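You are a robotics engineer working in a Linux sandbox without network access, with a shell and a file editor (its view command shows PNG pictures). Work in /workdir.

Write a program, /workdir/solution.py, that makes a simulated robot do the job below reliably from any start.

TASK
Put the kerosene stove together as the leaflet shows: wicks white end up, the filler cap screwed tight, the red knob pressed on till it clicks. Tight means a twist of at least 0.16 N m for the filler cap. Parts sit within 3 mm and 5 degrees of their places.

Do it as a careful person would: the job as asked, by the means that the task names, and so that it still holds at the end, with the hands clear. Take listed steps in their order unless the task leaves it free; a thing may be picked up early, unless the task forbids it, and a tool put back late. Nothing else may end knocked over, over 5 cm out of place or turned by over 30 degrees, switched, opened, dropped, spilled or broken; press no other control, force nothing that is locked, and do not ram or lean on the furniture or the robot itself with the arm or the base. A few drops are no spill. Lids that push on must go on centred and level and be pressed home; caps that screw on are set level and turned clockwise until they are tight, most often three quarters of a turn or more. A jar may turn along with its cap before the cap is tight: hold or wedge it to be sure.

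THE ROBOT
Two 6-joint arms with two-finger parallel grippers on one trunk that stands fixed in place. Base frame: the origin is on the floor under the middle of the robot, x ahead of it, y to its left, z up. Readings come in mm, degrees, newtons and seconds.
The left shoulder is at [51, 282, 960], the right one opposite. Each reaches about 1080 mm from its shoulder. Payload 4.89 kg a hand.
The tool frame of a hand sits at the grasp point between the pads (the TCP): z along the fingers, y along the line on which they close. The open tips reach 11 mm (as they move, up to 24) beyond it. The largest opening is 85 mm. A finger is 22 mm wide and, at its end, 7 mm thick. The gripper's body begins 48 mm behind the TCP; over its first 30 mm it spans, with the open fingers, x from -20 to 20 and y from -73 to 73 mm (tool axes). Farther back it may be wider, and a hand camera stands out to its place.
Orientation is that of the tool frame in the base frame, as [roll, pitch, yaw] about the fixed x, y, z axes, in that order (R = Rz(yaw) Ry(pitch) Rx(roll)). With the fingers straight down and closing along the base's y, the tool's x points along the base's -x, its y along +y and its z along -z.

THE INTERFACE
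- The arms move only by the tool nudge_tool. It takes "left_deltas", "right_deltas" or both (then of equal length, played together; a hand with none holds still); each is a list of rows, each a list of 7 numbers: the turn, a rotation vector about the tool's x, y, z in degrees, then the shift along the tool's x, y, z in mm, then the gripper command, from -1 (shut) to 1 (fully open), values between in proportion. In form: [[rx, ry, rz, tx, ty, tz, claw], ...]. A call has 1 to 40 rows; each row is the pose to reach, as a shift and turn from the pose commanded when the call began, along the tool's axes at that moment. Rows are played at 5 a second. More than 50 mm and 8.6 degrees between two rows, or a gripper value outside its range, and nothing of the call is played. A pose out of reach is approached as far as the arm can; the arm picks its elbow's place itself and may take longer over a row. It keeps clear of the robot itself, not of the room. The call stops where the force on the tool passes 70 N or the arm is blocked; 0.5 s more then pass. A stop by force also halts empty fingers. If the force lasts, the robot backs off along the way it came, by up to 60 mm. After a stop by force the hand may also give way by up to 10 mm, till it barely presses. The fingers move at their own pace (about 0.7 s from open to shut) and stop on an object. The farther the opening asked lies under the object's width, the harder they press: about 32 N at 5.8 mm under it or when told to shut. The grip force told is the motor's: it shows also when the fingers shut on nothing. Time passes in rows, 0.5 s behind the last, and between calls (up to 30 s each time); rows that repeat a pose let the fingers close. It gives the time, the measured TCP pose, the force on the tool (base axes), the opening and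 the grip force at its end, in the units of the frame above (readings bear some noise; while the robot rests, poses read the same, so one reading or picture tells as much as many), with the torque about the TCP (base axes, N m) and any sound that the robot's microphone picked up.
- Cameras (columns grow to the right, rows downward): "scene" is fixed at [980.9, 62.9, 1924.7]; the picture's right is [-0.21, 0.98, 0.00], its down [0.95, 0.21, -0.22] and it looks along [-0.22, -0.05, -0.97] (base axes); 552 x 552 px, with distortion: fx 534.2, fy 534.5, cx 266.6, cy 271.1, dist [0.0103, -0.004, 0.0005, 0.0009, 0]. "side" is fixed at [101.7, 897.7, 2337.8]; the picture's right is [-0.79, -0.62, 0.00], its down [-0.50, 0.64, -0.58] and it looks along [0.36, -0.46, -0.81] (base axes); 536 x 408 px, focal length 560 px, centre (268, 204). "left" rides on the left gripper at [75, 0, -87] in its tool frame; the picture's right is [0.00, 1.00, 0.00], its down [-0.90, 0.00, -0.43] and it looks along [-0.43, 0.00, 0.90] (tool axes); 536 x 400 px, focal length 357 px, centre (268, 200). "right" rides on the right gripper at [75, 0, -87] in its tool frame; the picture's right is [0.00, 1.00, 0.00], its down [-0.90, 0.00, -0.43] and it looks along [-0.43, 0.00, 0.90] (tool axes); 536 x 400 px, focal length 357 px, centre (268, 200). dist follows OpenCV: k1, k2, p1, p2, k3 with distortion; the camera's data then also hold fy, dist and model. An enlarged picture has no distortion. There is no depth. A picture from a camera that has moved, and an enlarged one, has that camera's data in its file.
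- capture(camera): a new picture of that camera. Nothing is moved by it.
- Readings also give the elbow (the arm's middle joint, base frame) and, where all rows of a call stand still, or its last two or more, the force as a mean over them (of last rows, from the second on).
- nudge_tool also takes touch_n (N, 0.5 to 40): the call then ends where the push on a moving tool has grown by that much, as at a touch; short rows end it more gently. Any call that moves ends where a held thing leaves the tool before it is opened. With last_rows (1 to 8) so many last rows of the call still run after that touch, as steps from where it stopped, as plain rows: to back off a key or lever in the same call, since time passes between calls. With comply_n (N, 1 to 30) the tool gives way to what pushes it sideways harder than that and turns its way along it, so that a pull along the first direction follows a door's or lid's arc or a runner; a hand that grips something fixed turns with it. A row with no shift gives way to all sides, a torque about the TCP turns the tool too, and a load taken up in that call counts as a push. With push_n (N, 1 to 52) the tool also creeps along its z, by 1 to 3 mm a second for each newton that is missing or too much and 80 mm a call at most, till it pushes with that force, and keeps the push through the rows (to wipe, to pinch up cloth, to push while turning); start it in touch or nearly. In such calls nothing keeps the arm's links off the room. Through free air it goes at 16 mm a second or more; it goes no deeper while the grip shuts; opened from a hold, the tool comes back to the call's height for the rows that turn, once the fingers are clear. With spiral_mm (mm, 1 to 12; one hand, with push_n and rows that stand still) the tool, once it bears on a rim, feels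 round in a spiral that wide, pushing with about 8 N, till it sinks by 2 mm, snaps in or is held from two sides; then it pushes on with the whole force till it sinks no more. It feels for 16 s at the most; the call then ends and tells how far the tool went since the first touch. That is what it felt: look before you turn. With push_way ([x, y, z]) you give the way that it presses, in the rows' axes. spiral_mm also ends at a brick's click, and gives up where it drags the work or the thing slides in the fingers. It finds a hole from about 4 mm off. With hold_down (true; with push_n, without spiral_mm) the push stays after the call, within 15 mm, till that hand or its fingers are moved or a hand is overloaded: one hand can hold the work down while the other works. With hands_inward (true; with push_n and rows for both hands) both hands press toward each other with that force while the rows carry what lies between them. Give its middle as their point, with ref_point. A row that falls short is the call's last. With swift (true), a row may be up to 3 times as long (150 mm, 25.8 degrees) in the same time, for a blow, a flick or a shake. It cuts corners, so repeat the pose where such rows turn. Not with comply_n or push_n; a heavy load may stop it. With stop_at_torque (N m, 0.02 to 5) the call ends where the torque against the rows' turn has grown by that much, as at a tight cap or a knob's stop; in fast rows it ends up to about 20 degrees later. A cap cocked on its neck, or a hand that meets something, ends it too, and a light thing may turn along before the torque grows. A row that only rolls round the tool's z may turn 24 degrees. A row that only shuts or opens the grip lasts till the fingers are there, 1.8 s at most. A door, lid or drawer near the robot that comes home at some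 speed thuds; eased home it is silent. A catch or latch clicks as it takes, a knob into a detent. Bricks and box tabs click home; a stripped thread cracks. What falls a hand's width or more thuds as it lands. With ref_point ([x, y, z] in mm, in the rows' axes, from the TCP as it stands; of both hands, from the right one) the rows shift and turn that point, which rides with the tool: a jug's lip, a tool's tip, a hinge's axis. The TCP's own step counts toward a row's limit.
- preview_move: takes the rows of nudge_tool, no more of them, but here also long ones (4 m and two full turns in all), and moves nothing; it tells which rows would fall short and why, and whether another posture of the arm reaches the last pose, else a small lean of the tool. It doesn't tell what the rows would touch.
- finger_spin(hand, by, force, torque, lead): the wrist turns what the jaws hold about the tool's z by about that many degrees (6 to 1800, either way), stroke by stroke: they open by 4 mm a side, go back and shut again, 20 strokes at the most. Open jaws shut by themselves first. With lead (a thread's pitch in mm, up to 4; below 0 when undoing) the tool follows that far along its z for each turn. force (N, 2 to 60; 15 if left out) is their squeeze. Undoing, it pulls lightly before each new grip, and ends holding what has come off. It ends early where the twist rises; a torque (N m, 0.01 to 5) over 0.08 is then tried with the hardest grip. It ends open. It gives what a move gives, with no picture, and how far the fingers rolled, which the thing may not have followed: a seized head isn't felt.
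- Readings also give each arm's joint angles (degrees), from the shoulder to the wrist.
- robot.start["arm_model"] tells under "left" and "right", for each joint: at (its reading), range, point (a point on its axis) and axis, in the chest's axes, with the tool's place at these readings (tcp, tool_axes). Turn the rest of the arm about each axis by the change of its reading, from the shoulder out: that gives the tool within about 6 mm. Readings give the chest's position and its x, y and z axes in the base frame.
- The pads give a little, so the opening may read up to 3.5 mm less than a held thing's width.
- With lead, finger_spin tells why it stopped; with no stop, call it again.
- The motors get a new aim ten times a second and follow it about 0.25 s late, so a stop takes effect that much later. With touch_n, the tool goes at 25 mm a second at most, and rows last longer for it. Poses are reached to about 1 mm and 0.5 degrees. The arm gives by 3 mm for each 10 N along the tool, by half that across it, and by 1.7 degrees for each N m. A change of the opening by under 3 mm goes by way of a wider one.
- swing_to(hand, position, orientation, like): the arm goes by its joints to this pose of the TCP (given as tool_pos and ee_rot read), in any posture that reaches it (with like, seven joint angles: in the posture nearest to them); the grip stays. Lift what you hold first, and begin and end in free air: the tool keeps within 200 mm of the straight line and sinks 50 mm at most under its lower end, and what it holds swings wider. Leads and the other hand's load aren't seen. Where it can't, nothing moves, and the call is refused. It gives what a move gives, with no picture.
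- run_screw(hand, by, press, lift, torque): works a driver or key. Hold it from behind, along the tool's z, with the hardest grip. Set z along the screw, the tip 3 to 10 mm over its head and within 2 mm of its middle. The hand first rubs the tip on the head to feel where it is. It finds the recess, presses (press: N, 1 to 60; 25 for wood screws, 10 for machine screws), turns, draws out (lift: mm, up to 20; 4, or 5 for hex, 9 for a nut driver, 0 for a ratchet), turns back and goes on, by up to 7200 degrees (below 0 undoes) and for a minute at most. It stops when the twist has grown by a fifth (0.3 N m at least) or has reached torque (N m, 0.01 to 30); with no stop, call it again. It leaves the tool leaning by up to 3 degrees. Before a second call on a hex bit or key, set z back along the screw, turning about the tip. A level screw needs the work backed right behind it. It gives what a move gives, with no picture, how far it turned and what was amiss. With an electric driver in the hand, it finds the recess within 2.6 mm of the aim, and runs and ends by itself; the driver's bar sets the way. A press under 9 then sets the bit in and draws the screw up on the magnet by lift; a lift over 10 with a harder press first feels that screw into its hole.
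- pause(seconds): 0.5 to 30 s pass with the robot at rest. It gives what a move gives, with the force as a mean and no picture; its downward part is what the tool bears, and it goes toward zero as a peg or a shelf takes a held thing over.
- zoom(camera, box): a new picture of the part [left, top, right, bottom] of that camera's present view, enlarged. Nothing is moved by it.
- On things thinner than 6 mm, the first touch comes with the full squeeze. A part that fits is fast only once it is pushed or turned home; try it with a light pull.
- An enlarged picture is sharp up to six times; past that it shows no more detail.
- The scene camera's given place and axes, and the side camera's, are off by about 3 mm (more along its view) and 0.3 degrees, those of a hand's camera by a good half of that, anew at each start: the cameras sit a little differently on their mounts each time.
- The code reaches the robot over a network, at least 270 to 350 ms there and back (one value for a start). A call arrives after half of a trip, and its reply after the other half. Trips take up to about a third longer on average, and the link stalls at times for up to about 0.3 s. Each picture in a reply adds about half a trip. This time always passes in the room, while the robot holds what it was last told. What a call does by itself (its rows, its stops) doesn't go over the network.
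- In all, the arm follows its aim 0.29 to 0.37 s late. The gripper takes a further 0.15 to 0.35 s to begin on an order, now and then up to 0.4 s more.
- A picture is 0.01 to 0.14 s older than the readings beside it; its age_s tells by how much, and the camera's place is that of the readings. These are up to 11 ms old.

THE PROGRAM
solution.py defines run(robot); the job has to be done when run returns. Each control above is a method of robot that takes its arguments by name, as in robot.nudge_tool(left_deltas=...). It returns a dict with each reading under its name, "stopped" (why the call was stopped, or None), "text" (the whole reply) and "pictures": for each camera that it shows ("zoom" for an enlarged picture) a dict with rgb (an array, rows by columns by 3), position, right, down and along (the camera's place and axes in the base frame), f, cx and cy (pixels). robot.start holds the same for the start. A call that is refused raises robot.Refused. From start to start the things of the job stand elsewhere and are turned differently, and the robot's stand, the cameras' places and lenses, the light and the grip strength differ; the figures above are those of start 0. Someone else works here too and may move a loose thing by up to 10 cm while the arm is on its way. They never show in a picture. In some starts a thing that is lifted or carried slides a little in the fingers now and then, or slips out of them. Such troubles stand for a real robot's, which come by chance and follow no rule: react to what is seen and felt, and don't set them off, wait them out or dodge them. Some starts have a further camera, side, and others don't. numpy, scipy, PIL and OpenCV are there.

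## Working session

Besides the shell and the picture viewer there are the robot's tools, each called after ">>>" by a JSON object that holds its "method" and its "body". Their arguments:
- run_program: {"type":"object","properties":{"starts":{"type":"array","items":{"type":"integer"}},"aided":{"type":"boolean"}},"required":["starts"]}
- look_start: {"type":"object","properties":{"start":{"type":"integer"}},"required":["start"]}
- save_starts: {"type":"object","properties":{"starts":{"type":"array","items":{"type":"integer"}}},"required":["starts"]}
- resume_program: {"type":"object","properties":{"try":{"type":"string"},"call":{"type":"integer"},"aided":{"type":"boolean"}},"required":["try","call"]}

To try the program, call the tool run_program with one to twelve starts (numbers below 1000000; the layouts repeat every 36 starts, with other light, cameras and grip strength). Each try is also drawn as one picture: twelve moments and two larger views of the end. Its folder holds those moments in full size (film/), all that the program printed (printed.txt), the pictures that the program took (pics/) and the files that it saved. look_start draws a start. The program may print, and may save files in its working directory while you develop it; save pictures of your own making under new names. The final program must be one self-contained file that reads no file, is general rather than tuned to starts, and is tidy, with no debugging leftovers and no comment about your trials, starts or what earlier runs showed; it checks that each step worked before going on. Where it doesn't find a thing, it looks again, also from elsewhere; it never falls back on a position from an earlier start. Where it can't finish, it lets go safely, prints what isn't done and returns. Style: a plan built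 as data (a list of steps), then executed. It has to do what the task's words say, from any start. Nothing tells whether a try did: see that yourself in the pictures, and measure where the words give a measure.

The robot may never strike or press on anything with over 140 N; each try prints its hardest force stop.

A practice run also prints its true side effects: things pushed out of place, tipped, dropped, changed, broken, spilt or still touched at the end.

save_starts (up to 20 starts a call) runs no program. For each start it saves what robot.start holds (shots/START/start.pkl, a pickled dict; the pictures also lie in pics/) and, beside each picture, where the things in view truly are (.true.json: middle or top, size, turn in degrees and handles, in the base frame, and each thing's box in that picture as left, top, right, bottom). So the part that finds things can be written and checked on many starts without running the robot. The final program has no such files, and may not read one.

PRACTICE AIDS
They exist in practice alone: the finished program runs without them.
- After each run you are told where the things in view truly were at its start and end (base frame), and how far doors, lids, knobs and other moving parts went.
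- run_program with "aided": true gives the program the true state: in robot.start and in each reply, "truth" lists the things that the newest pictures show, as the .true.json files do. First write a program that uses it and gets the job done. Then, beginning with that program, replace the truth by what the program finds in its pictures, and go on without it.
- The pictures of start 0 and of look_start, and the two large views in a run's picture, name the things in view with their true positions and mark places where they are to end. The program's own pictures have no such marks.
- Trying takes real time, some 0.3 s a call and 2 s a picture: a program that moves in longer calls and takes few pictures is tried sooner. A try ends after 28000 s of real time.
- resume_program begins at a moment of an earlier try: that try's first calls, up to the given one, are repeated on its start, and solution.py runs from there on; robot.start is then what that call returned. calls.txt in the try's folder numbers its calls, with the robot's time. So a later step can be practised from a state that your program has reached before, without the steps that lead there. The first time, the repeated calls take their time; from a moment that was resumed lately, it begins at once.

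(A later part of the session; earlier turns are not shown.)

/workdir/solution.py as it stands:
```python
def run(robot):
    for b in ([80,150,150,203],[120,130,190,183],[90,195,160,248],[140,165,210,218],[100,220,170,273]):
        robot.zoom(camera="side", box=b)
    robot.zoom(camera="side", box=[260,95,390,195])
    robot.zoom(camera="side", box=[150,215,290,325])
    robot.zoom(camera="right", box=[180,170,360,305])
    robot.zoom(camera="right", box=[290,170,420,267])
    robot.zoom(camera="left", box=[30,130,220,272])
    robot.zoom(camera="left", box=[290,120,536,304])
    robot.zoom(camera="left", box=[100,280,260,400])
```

View /workdir/pics/all0.png

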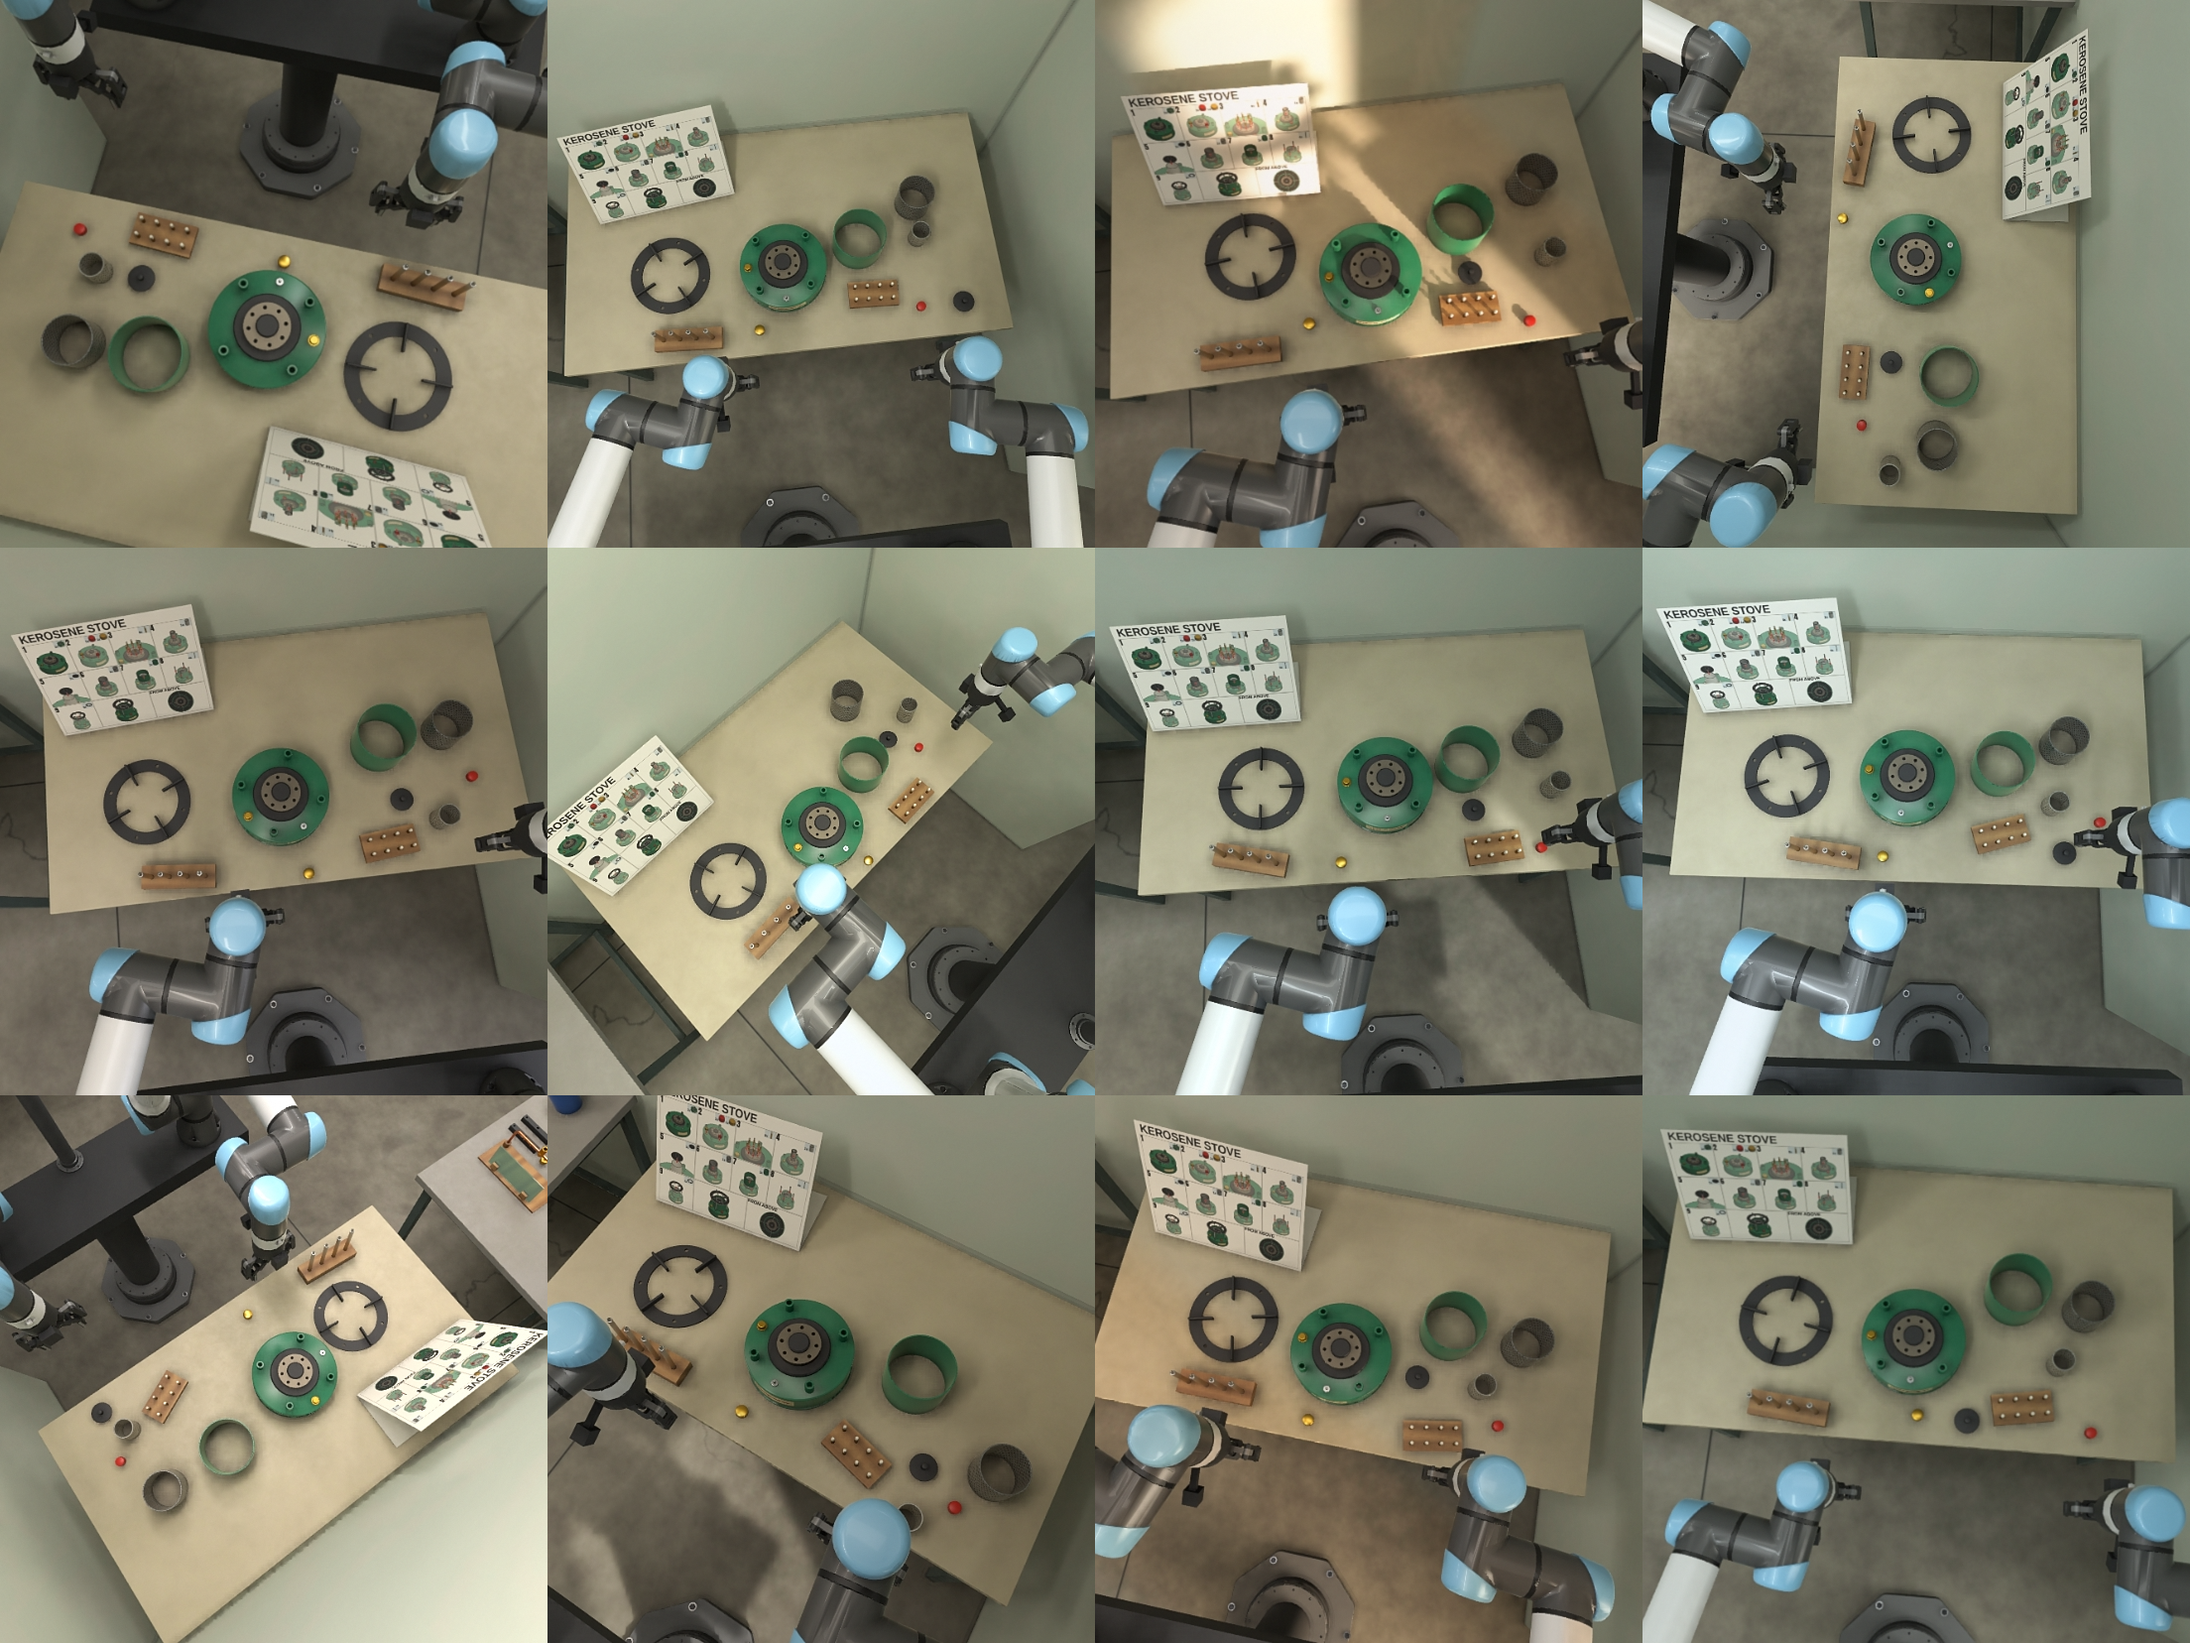

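```bash
cd /workdir; cat > mont.py <<'E'
import sys
from PIL import Image
def mont(fs,out,cols=3,scale=1.0):
    ims=[Image.open(f).convert('RGB') for f in fs]
    w=max(i.size[0] for i in ims);h=max(i.size[1] for i in ims)
    rows=(len(ims)+cols-1)//cols
    W=Image.new('RGB',(w*cols,h*rows))
    for i,im in enumerate(ims): W.paste(im,((i%cols)*w,(i//cols)*h))
    if scale!=1: W=W.resize((int(W.size[0]*scale),int(W.size[1]*scale)),Image.LANCZOS)
    W.save(out)
if __name__=='__main__':
    mont(sys.argv[4:],sys.argv[1],int(sys.argv[2]),float(sys.argv[3]))
E
python3 mont.py pics/a.png 3 1 runs/003_start0/pics/00[1-6]_zoom.png; python3 mont.py pics/b.png 3 1 runs/003_start0/pics/00[7-9]_zoom.png runs/003_start0/pics/01*_zoom.png
```

```text
(no output)
```

View /workdir/pics/a.png

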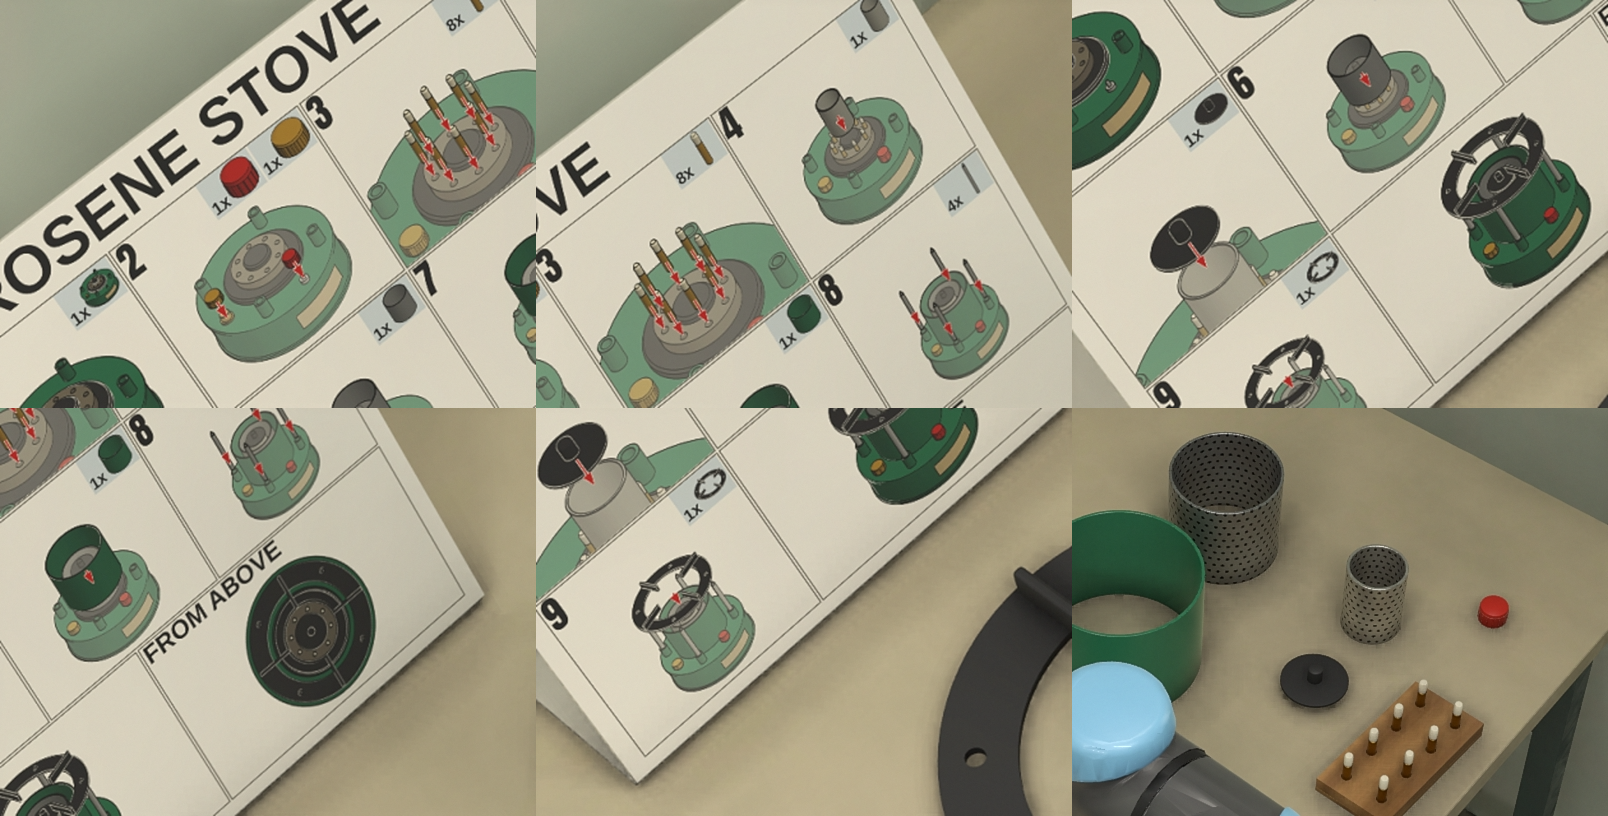

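View /workdir/pics/b.png

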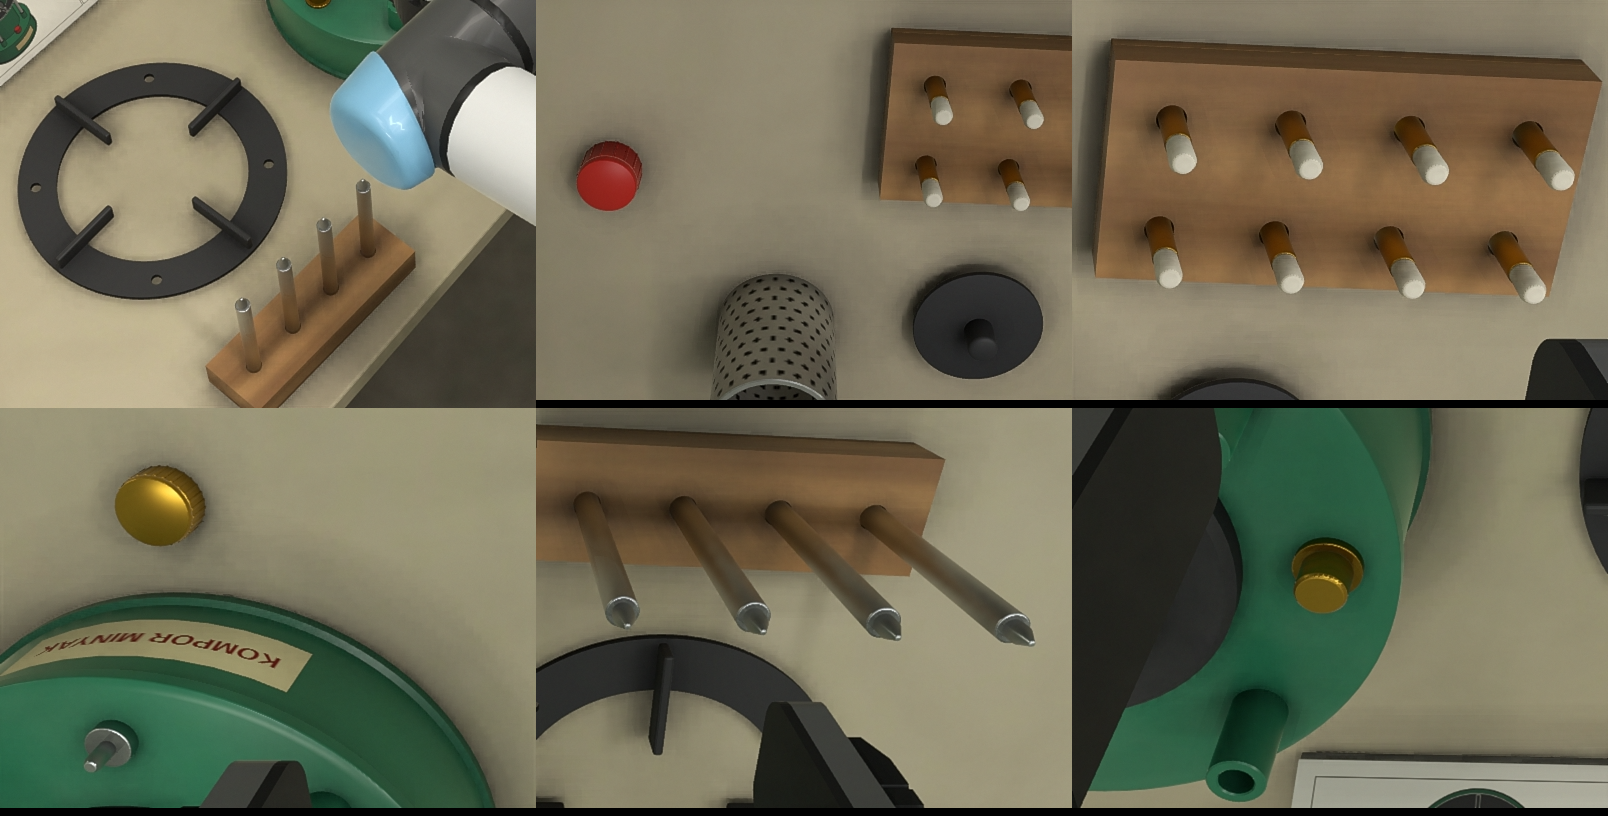

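```bash
cd /workdir
python3 - <<'E'
import pickle,json,glob,numpy as np
for s in range(20):
    d=pickle.load(open(f'shots/{s}/start.pkl','rb'))
    T={}
    for f in glob.glob(f'shots/{s}/pics/*.true.json'):
        for t in json.load(open(f))['things']: T.setdefault(t['name'],set()).add((*t['centre'],t['yaw']))
    m=lambda n: np.mean(list(T[n]),0)
    L=np.array([60,420]);R=np.array([60,-420])
    r=lambda n,B: int(np.linalg.norm(m(n)[:2]-B))
    print(s,d['chest position'],d['arm_model']['left']['point'][0],list(d['pictures'])[3:], 'tank',m('stove tank'),'L',r('stove tank',L),'R',r('stove tank',R),'wick',m('wick')[:2].round(),r('wick',L),r('wick',R),'in',r('inner chimney',R),'out',r('outer chimney',R),'sh',r('heat shield',R),'sp',r('flame spreader',R), 'cam',d['pictures']['scene']['position'],d['pictures']['scene']['f'])
E
```

```text
0 [-0.2, -0.1, 959.9] [60.0, 420.0, 0.0] ['side'] tank [841.  45. 794. -93.] L 866 R 908 wick [ 675. -235.] 898 641 in 730 out 897 sh 919 sp 741 cam [ 980.9   62.9 1924.7] 534.2
1 [0.1, 0.0, 960.0] [60.0, 420.0, 0.0] ['side'] tank [900. -50. 794. -90.] L 962 R 917 wick [ 801. -304.] 1036 750 in 902 out 1015 sh 909 sp 706 cam [ 440.8  -79.6 2303.5] 545.2
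2 [0.0, -0.2, 960.1] [60.0, 420.0, 0.0] ['side'] tank [871.  -9. 794. -88.] L 917 R 909 wick [ 758. -245.] 964 719 in 810 out 1006 sh 933 sp 805 cam [ 547.3   68.5 1957. ] 493.4
3 [0.1, -0.1, 959.9] [60.0, 420.0, 0.0] ['side'] tank [865. -25. 794. 113.] L 919 R 896 wick [ 705. -342.] 998 649 in 775 out 882 sh 906 sp 754 cam [ 854.4 -185.5 2026.7] 449.5
4 [0.0, -0.1, 960.0] [60.0, 420.0, 0.0] ['side'] tank [840.  18. 794. -62.] L 877 R 894 wick [ 689. -256.] 923 650 in 679 out 922 sh 916 sp 751 cam [ 572.1   86.7 2002.2] 480.7
5 [-0.1, 0.0, 959.9] [60.0, 420.0, 0.0] ['side'] tank [806.  94. 794. -92.] L 814 R 905 wick [ 671. -184.] 859 654 in 833 out 1010 sh 844 sp 821 cam [ 599.6  352.  2004.9] 410.2
6 [-0.1, -0.1, 960.2] [60.0, 420.0, 0.0] ['side'] tank [908.  39. 794. -91.] L 929 R 964 wick [ 726. -240.] 936 689 in 823 out 968 sh 930 sp 804 cam [ 512.1  137.  1995.8] 480.8
7 [-0.1, -0.0, 960.0] [60.0, 420.0, 0.0] ['side'] tank [882. 119. 794. -98.] L 875 R 982 wick [ 744. -136.] 881 740 in 778 out 943 sh 910 sp 646 cam [ 580.   113.1 2000. ] 472.8
8 [-0.0, -0.1, 959.9] [60.0, 420.0, 0.0] ['side'] tank [931. 171. 794. 179.] L 905 R 1052 wick [ 751. -181.] 915 731 in 721 out 927 sh 979 sp 621 cam [1068.1  -37.5 1976.7] 409.6
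9 [-0.1, 0.1, 959.9] [60.0, 420.0, 0.0] ['side'] tank [854.  89. 794. -91.] L 860 R 943 wick [ 724. -136.] 866 722 in 605 out 773 sh 915 sp 727 cam [ 452.8 -194.5 1944.9] 551.2
10 [-0.1, -0.0, 960.0] [60.0, 420.0, 0.0] ['side'] tank [835. -44. 794. -98.] L 903 R 861 wick [ 681. -306.] 955 631 in 763 out 896 sh 903 sp 780 cam [ 551.6 -145.3 1993.9] 497.0
11 [0.1, -0.0, 959.8] [60.0, 420.0, 0.0] ['side'] tank [900.  50. 794. -90.] L 917 R 962 wick [ 763. -226.] 954 729 in 823 out 960 sh 1011 sp 737 cam [ 501.1   36.2 2329.2] 658.7
12 [0.0, -0.0, 960.1] [60.0, 420.0, 0.0] ['side'] tank [880.  42. 794. -87.] L 902 R 941 wick [ 700. -200.] 891 676 in 721 out 937 sh 882 sp 754 cam [ 396.3   93.1 2348.9] 605.6
13 [-0.1, -0.0, 960.0] [60.0, 420.0, 0.0] ['side'] tank [882.  -5. 794.  88.] L 925 R 920 wick [ 694. -188.] 879 675 in 752 out 906 sh 946 sp 789 cam [ 508.   103.  1942.6] 495.5
14 [-0.0, -0.0, 959.9] [60.0, 420.0, 0.0] ['side'] tank [930.  47. 794. -92.] L 946 R 987 wick [ 735. -179.] 902 716 in 745 out 905 sh 987 sp 824 cam [ 547.7 -114.1 1979.1] 534.0
15 [0.0, -0.1, 960.1] [60.0, 420.0, 0.0] ['side'] tank [ 864.   49.  794. -178.] L 885 R 930 wick [ 672. -184.] 860 656 in 773 out 1074 sh 931 sp 727 cam [ 564.3   92.5 1921. ] 476.5
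16 [-0.0, 0.1, 960.0] [60.0, 420.0, 0.0] ['side'] tank [873.  34. 794. -91.] L 899 R 931 wick [ 758. -184.] 923 736 in 792 out 1073 sh 899 sp 740 cam [ 725.6    6.8 2001.1] 497.6
17 [0.1, -0.1, 960.0] [60.0, 420.0, 0.0] ['side'] tank [861. 118. 794. -88.] L 856 R 964 wick [ 799. -125.] 918 795 in 784 out 922 sh 963 sp 686 cam [ 468.   317.6 2269.3] 537.4
18 [-0.1, 0.0, 960.2] [60.0, 420.0, 0.0] ['side'] tank [934. -67. 794. -86.] L 1000 R 942 wick [ 753. -307.] 1004 702 in 720 out 906 sh 939 sp 755 cam [ 549.2  115.7 2002.3] 430.3
19 [0.0, -0.1, 960.1] [60.0, 420.0, 0.0] ['side'] tank [806.  32. 794. -91.] L 840 R 872 wick [ 698. -211.] 897 671 in 721 out 1004 sh 1051 sp 879 cam [ 896.1   47.5 1969.4] 486.5
```

```bash
cd /workdir; python3 - <<'E'
import pickle,numpy as np,cv2
def proj(c,P):
    Q=(P-np.array(c['position']))@np.array([c['right'],c['down'],c['along']]).T
    x,y=Q[...,0]/Q[...,2],Q[...,1]/Q[...,2]
    if 'dist' in c:
        k1,k2,p1,p2,k3=c['dist'];r2=x*x+y*y;g=1+k1*r2+k2*r2*r2+k3*r2**3
        x,y=x*g+2*p1*x*y+p2*(r2+2*x*x),y*g+p1*(r2+2*y*y)+2*p2*x*y
    return c['cx']+c['f']*x,c['cy']+c.get('fy',c['f'])*y
ims=[]
for s in range(20):
    d=pickle.load(open(f'shots/{s}/start.pkl','rb'));c=d['pictures']['scene']
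    print(s,c.get('model'),c.get('dist'),d['left_tool_pos'],d['left_ee_rot'],d['right_tool_pos'])
    X,Y=np.meshgrid(np.arange(1400,500,-3.),np.arange(800,-800,-3.),indexing='ij')
    u,v=proj(c,np.stack([X,Y,0*X+760],-1))
    im=cv2.remap(c['rgb'],u.astype('f4'),v.astype('f4'),cv2.INTER_LINEAR)
    for by in (420,-420): cv2.circle(im,(int((800-by)/3),int((1400-60)/3)),int(915/3),(0,0,255),1)
    cv2.putText(im,str(s),(5,20),0,0.7,(255,0,0),2)
    ims.append(im)
W=np.vstack([np.hstack(ims[i*4:i*4+4]) for i in range(5)])
cv2.imwrite('pics/a.png',W[...,::-1])
E
```

```text
0 radial [ 0.0103 -0.004   0.0005  0.0009  0.    ] [617.9, 249.5, 1032.6] [180.0, 0.0, 180.0] [536.1, -344.6, 1074.4]
1 radial [ 0.0103 -0.004   0.0005  0.0009  0.    ] [552.2, 95.7, 1052.8] [-180.0, 0.0, 180.0] [529.0, -377.4, 1095.0]
2 radial [ 0.0103 -0.004   0.0005  0.0009  0.    ] [546.6, 125.0, 1027.8] [180.0, 0.0, 180.0] [588.3, -392.5, 1012.6]
3 radial [ 0.0103 -0.004   0.0005  0.0009  0.    ] [551.1, 100.8, 1031.7] [-180.0, 0.0, 180.0] [635.5, -459.9, 1107.7]
4 radial [ 0.0103 -0.004   0.0005  0.0009  0.    ] [545.2, 130.2, 1058.0] [180.0, 0.0, 180.0] [629.6, -375.2, 1105.6]
5 radial [ 0.0103 -0.004   0.0005  0.0009  0.    ] [641.6, 290.4, 1104.2] [180.0, 0.0, 180.0] [711.0, -365.7, 1013.6]
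6 radial [ 0.0103 -0.004   0.0005  0.0009  0.    ] [544.8, 132.1, 1075.1] [180.0, 0.0, -180.0] [687.3, -316.7, 1026.7]
7 radial [ 0.0103 -0.004   0.0005  0.0009  0.    ] [540.2, 150.0, 1088.1] [-180.0, 0.0, 180.0] [694.2, -291.9, 1034.2]
8 radial [ 0.0103 -0.004   0.0005  0.0009  0.    ] [698.0, 242.8, 1026.6] [-180.0, 0.0, 180.0] [577.5, -251.9, 1079.1]
9 radial [ 0.0103 -0.004   0.0005  0.0009  0.    ] [531.2, 179.1, 1109.8] [180.0, 0.0, 180.0] [515.5, -219.7, 1108.1]
10 radial [ 0.0103 -0.004   0.0005  0.0009  0.    ] [551.5, 99.0, 1104.5] [180.0, 0.0, 180.0] [580.0, -333.6, 1015.1]
11 radial [ 0.0103 -0.004   0.0005  0.0009  0.    ] [524.3, 197.8, 1031.0] [-180.0, 0.0, -180.0] [524.7, -312.2, 1108.3]
12 radial [ 0.0103 -0.004   0.0005  0.0009  0.    ] [531.7, 176.7, 1119.8] [180.0, 0.0, -180.0] [596.7, -350.3, 1083.5]
13 radial [ 0.0103 -0.004   0.0005  0.0009  0.    ] [546.4, 125.1, 1043.4] [180.0, 0.0, -180.0] [623.4, -410.7, 1038.3]
14 radial [ 0.0103 -0.004   0.0005  0.0009  0.    ] [540.2, 150.4, 1020.7] [180.0, 0.0, 180.0] [609.8, -326.4, 1043.5]
15 radial [ 0.0103 -0.004   0.0005  0.0009  0.    ] [530.0, 182.3, 1056.4] [-180.0, 0.0, -180.0] [613.0, -283.6, 1018.2]
16 radial [ 0.0103 -0.004   0.0005  0.0009  0.    ] [596.4, 169.9, 1060.0] [-180.0, 0.0, 180.0] [553.4, -273.3, 1032.6]
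17 radial [ 0.0103 -0.004   0.0005  0.0009  0.    ] [537.1, 160.2, 1045.3] [-180.0, 0.0, 180.0] [614.3, -221.1, 1052.5]
18 radial [ 0.0103 -0.004   0.0005  0.0009  0.    ] [536.2, 163.4, 1120.3] [-180.0, 0.0, -180.0] [518.1, -352.2, 1062.3]
19 radial [ 0.0103 -0.004   0.0005  0.0009  0.    ] [638.3, 275.7, 1080.0] [-180.0, 0.0, 180.0] [494.0, -264.7, 1107.9]
```

View /workdir/pics/a.png

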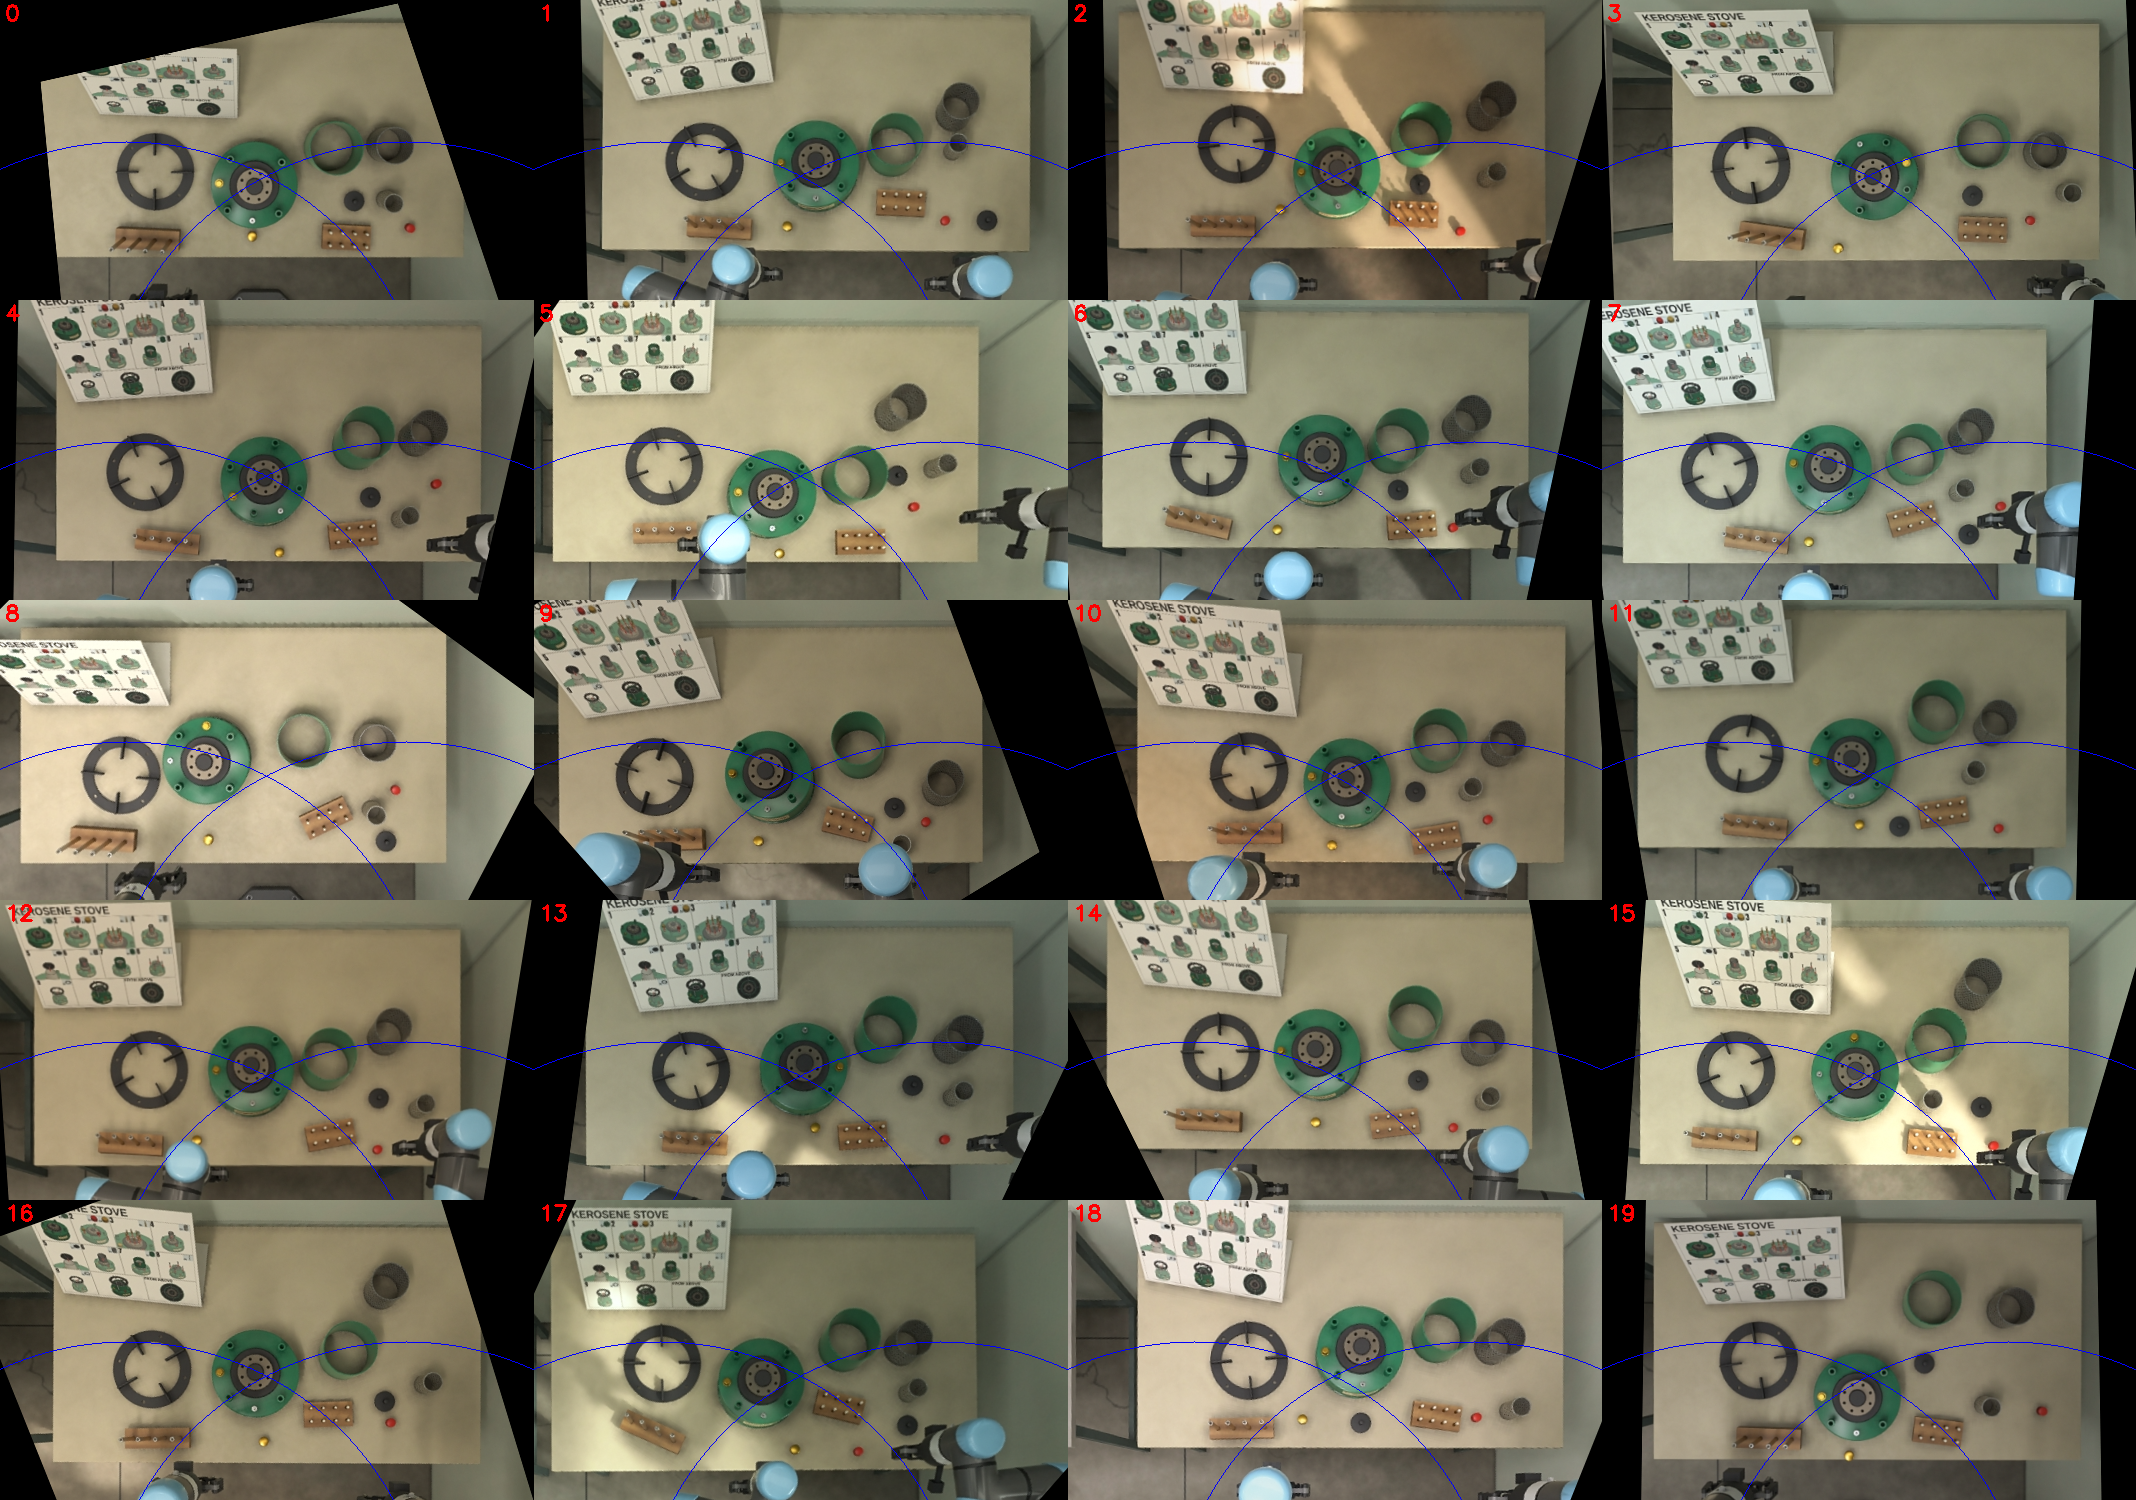

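```bash
cd /workdir; mkdir -p dev; cat > dev/x0.py <<'E'
import numpy as np, pickle, time
from scipy.spatial.transform import Rotation as Rot
def tool_R(head, tilt=0.0):
    return Rot.from_euler('z',head,degrees=True).as_matrix()@Rot.from_euler('y',-tilt,degrees=True).as_matrix()@np.diag([-1.,1,-1])
class H:
    def __init__(s,robot,name):
        s.r=robot;s.n=name;s.gap=85;s.up(robot.start)
    def up(s,rep):
        s.rep=rep;s.p=np.array(rep[s.n+'_tool_pos']);s.R=Rot.from_euler('xyz',rep[s.n+'_ee_rot'],degrees=True).as_matrix()
    def go(s,p=None,R=None,gap=None,step=45,hold=0,say=True,**kw):
        p=s.p if p is None else np.array(p,float);R=s.R if R is None else R
        if gap is not None:s.gap=gap
        d=s.R.T@(p-s.p);w=Rot.from_matrix(s.R.T@R).as_rotvec(degrees=True)
        n=int(max(1,np.ceil(np.linalg.norm(d)/step),np.ceil(np.linalg.norm(w)/8)))
        rows=[[*(w*k/n),*(d*k/n),s.gap/42.5-1] for k in list(range(1,n+1))+[n]*hold]
        t=time.time()
        rep=getattr(s.r,'nudge_tool')(**{s.n+'_deltas':[[float(v) for v in r] for r in rows]},**kw);s.up(rep)
        if say: print(s.n,'t',rep['time_s'],'real %.1f'%(time.time()-t),'pos',s.p,'err',(s.p-p).round(2),Rot.from_matrix(R@s.R.T).as_rotvec(degrees=True).round(2),'F',rep[s.n+'_force'],'T',rep[s.n+'_torque'],'gap',rep[s.n+'_finger_gap'],rep[s.n+'_grip_force'],rep['stopped'],list(rep.get('pictures',{})))
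        return rep
LOG=[]
def shot(h,box=None,cam=None,tag=''):
    t=time.time()
    rep=h.r.capture(camera=cam or h.n) if box is None else h.r.zoom(camera=cam or h.n,box=[int(b) for b in box])
    pic=list(rep['pictures'].values())[0]
    LOG.append(dict(tag=tag,hand=h.n,p=h.p.copy(),R=h.R.copy(),pic=pic))
    pickle.dump(LOG,open('log.pkl','wb'))
    print('shot',tag,'real %.1f'%(time.time()-t))
    return rep
CAM=np.array([75,0,-87.]);ALONG=np.array([-0.4313,0,0.9022])
def look(h,P,dist,head,tilt):
    R=tool_R(head,tilt);p=np.array(P)-R@(CAM+ALONG*dist)
    h.go(p,R);return h.go(p,R)
E
cat > dev/e1.py <<'E'
def run(robot):
    L=H(robot,'left');Rh=H(robot,'right')
    T=np.array([841,45,830.])
    rep=look(L,T,260,-20,0);print(rep['text'])
    rep=shot(L,tag='a');print(rep['text'],list(rep))
    rep=shot(L,[134,100,402,300],tag='a');print(rep['text'],list(rep))
    for hd,tl,d in ((-80,0,260),(40,0,260),(-20,30,260),(-20,-20,330),(-60,25,240)):
        look(L,T,d,hd,tl);shot(L,tag='a');shot(L,[134,100,402,300],tag='a')
E
cat dev/x0.py dev/e1.py > solution.py
```

```text
(no output)
```

>>> {"method": "run_program", "body": {"starts": [0], "aided": true}}

```text
start 0: the program ran to its end; ended at 31 s after 24 calls; force stops 0; side effects: none; picture: runs/004_start0/film.png
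truly, at the start (base frame, mm): stove tank middle [841.0, 45.0, 794.0], turned -93.0 degrees; wick middle [658.0, -181.0, 766.0], turned -93.0 degrees; wick middle [657.0, -217.0, 766.0], turned -93.0 degrees; wick middle [655.0, -253.0, 766.0], turned -93.0 degrees; wick middle [653.0, -288.0, 766.0], turned -93.0 degrees; wick middle [696.0, -182.0, 766.0], turned -93.0 degrees; wick middle [695.0, -218.0, 766.0], turned -93.0 degrees; wick middle [693.0, -254.0, 766.0], turned -93.0 degrees; wick middle [691.0, -290.0, 766.0], turned -93.0 degrees; inner chimney middle [788.0, -356.0, 777.0], turned 46.0 degrees; outer chimney middle [955.0, -352.0, 787.0], turned -153.0 degrees; heat shield middle [948.0, -183.0, 795.0], turned -88.0 degrees; flame spreader middle [784.0, -260.0, 753.0], turned -93.0 degrees; stove post middle [674.0, 434.0, 818.0], turned -93.0 degrees; stove post middle [672.0, 388.0, 818.0], turned -93.0 degrees; stove post middle [670.0, 342.0, 818.0], turned -93.0 degrees
truly, at the end (base frame, mm): stove tank middle [841.0, 45.0, 794.0], turned -93.0 degrees; wick middle [658.0, -181.0, 766.0], turned -93.0 degrees; wick middle [657.0, -217.0, 766.0], turned -93.0 degrees; wick middle [655.0, -253.0, 766.0], turned -93.0 degrees; wick middle [653.0, -288.0, 766.0], turned -93.0 degrees; wick middle [696.0, -182.0, 766.0], turned -93.0 degrees; wick middle [695.0, -218.0, 766.0], turned -93.0 degrees; wick middle [693.0, -254.0, 766.0], turned -93.0 degrees; wick middle [691.0, -290.0, 766.0], turned -93.0 degrees; inner chimney middle [788.0, -356.0, 777.0], turned 46.0 degrees; outer chimney middle [955.0, -352.0, 787.0], turned -153.0 degrees; heat shield middle [948.0, -183.0, 795.0], turned -88.0 degrees; flame spreader middle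 [784.0, -260.0, 753.0], turned -93.0 degrees; stove post middle [674.0, 434.0, 818.0], turned -93.0 degrees; stove post middle [672.0, 388.0, 818.0], turned -93.0 degrees; stove post middle [670.0, 342.0, 818.0], turned -93.0 degrees
[0.01, 0.03, 0.03]
left_finger_gap: 85.4
left_grip_force: 0.1
left_joint angles: [16.5, 50.1, 0.0, 41.7, 92.0, 89.7, -3.6]
left_elbow: [372.3, 319.6, 1231.5]
right_tool_pos: [536.2, -344.6, 1074.4]
right_ee_rot: [180.0, 0.0, -180.0]
right_force: [0.0, 0.5, -0.1]
right_torque: [0.01, 0.01, 0.02]
right_finger_gap: 85.2
right_grip_force: 0.1
right_joint angles: [-7.1, -3.1, 0.0, 103.1, 100.0, 90.0, -7.1]
right_elbow: [35.8, -411.4, 1382.1]
left joints allow a turn about the tool's z of: [170.0, -170.0]
chest position: [-0.2, -0.1, 959.9]
chest axes: [[1.0, 0.0, 0.0], [0.0, 1.0, 0.0], [0.0, 0.0, 1.0]]
shot a real 0.7
taken ['stopped', 'text', 'taken', 'truth', 'pictures']
shot a real 0.5
2.00 times; it has an f, cx and cy of its own ['stopped', 'text', '2.00 times; it has an f, cx and cy of its own', 'truth', 'pictures']
left t 7.1 real 1.0 pos [834.4  81.8 977.3] err [-0.15  0.23 -0.27] [-0.02  0.1   0.1 ] F [0.4, -0.1, 0.3] T [0.01, 0.01, 0.01] gap 85.4 0.0 None []
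left t 8.3 real 0.6 pos [834.3  81.8 978.3] err [-0.25  0.23  0.73] [-0.03  0.2   0.  ] F [-0.1, -0.3, -0.4] T [-0.02, 0.04, 0.02] gap 85.4 0.1 None []
shot a real 0.6
shot a real 1.0
left t 13.7 real 1.7 pos [813.2  20.9 977.4] err [ 0.65 -0.23 -0.17] [-0.01 -0.14 -0.4 ] F [-0.4, -0.6, 0.5] T [0.0, 0.0, -0.02] gap 85.4 0.0 None []
left t 14.8 real 0.7 pos [812.2  20.9 977.6] err [-0.35 -0.23  0.03] [ 0.06 -0.08  0.2 ] F [-0.2, 0.0, 0.5] T [-0.03, 0.0, -0.02] gap 85.4 0.0 None []
shot a real 0.5
shot a real 0.6
left t 18.9 real 1.0 pos [741.7  81.8 939.9] err [0.26 0.56 0.67] [-0.08  0.03 -0.25] F [0.6, 0.0, 0.0] T [-0.03, 0.01, 0.01] gap 85.4 0.0 None []
left t 20.1 real 0.6 pos [741.5  81.7 938.9] err [ 0.06  0.46 -0.33] [-0.08  0.03 -0.15] F [1.0, 0.0, -0.1] T [0.0, -0.02, 0.0] gap 85.4 0.1 None []
shot a real 0.6
shot a real 0.5
left t 23.5 real 0.7 pos [ 817.6   53.6 1017.4] err [-31.67  11.61 -33.65] [ 4.96 13.31  0.08] F [-0.5, -0.6, 0.4] T [-0.02, 0.0, 0.0] gap 85.4 0.1 None []
left t 24.7 real 0.5 pos [ 817.1   53.5 1018.1] err [-32.17  11.51 -32.95] [ 4.96 13.31  0.08] F [0.0, 0.5, 0.4] T [0.01, 0.01, 0.02] gap 85.4 0.0 None []
shot a real 0.8
shot a real 0.7
left t 28.4 real 0.7 pos [800.8 115.  935.6] err [0.09 0.21 0.26] [-0.17 -0.1  -0.1 ] F [-0.6, -0.9, -0.3] T [-0.01, 0.03, -0.02] gap 85.4 0.0 None []
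left t 29.6 real 0.4 pos [800.8 114.2 934.7] err [ 0.09 -0.59 -0.64] [ 0.26 -0.06  0.38] F [-0.2, -0.1, -0.7] T [0.0, 0.0, -0.01] gap 85.4 0.2 None []
shot a real 0.6
shot a real 0.7
```

```bash
cd /workdir; head -30 runs/004_start0/printed.txt | cut -c1-250; ls runs/004_start0 runs/004_start0/pics | tr '\n' ' '; python3 mont.py pics/a.png 3 1 $(ls runs/004_start0/pics/0*_left.png | tail -6)
```

```text
left t 2.3 real 0.9 pos [805.7  57.3 977.2] err [-0.4  -0.4  -0.37] [-0.35 -0.09  0.1 ] F [0.2, 0.2, 0.0] T [0.0, 0.03, 0.0] gap 85.4 0.1 None []
left t 3.4 real 0.4 pos [806.9  57.8 978.1] err [0.8  0.1  0.53] [0.35 0.09 0.1 ] F [0.4, 0.0, 0.2] T [0.01, 0.03, 0.03] gap 85.4 0.1 None []
time_s: 3.4
left_tool_pos: [806.9, 57.8, 978.1]
left_ee_rot: [-179.7, 0.2, 159.9]
left_force: [0.4, 0.0, 0.2]
left_torque: [0.01, 0.03, 0.03]
left_finger_gap: 85.4
left_grip_force: 0.1
left_joint angles: [16.5, 50.1, 0.0, 41.7, 92.0, 89.7, -3.6]
left_elbow: [372.3, 319.6, 1231.5]
right_tool_pos: [536.2, -344.6, 1074.4]
right_ee_rot: [180.0, 0.0, -180.0]
right_force: [0.0, 0.5, -0.1]
right_torque: [0.01, 0.01, 0.02]
right_finger_gap: 85.2
right_grip_force: 0.1
right_joint angles: [-7.1, -3.1, 0.0, 103.1, 100.0, 90.0, -7.1]
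right_elbow: [35.8, -411.4, 1382.1]
left joints allow a turn about the tool's z of: [170.0, -170.0]
chest position: [-0.2, -0.1, 959.9]
chest axes: [[1.0, 0.0, 0.0], [0.0, 1.0, 0.0], [0.0, 0.0, 1.0]]
shot a real 0.7
taken ['stopped', 'text', 'taken', 'truth', 'pictures']
shot a real 0.5
2.00 times; it has an f, cx and cy of its own ['stopped', 'text', '2.00 times; it has an f, cx and cy of its own', 'truth', 'pictures']
left t 7.1 real 1.0 pos [834.4  81.8 977.3] err [-0.15  0.23 -0.27] [-0.02  0.1   0.1 ] F [0.4, -0.1, 0.3] T [0.01, 0.01, 0.01] gap 85.4 0.0 None []
left t 8.3 real 0.6 pos [834.3  81.8 978.3] err [-0.25  0.23  0.73] [-0.03  0.2   0.  ] F [-0.1, -0.3, -0.4] T [-0.02, 0.04, 0.02] gap 85.4 0.1 None []
shot a real 0.6
shot a real 1.0
runs/004_start0: calls.txt film film.png log.pkl pics printed.txt solution.py  runs/004_start0/pics: 000_left.json 000_left.png 000_right.json 000_right.png 000_scene.json 000_scene.png 000_side.json 000_side.png 003_left.json 003_left.png 004_zoom.json 004_zoom.png 008_left.json 008_left.png 009_zoom.json 009_zoom.png 013_left.json 013_left.png 014_zoom.json 014_zoom.png 018_left.json 018_left.png 019_zoom.json 019_zoom.png 023_left.json 023_left.png 024_zoom.json 024_zoom.png 027_left.json 027_left.png 029_zoom.json 029_zoom.png 
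```

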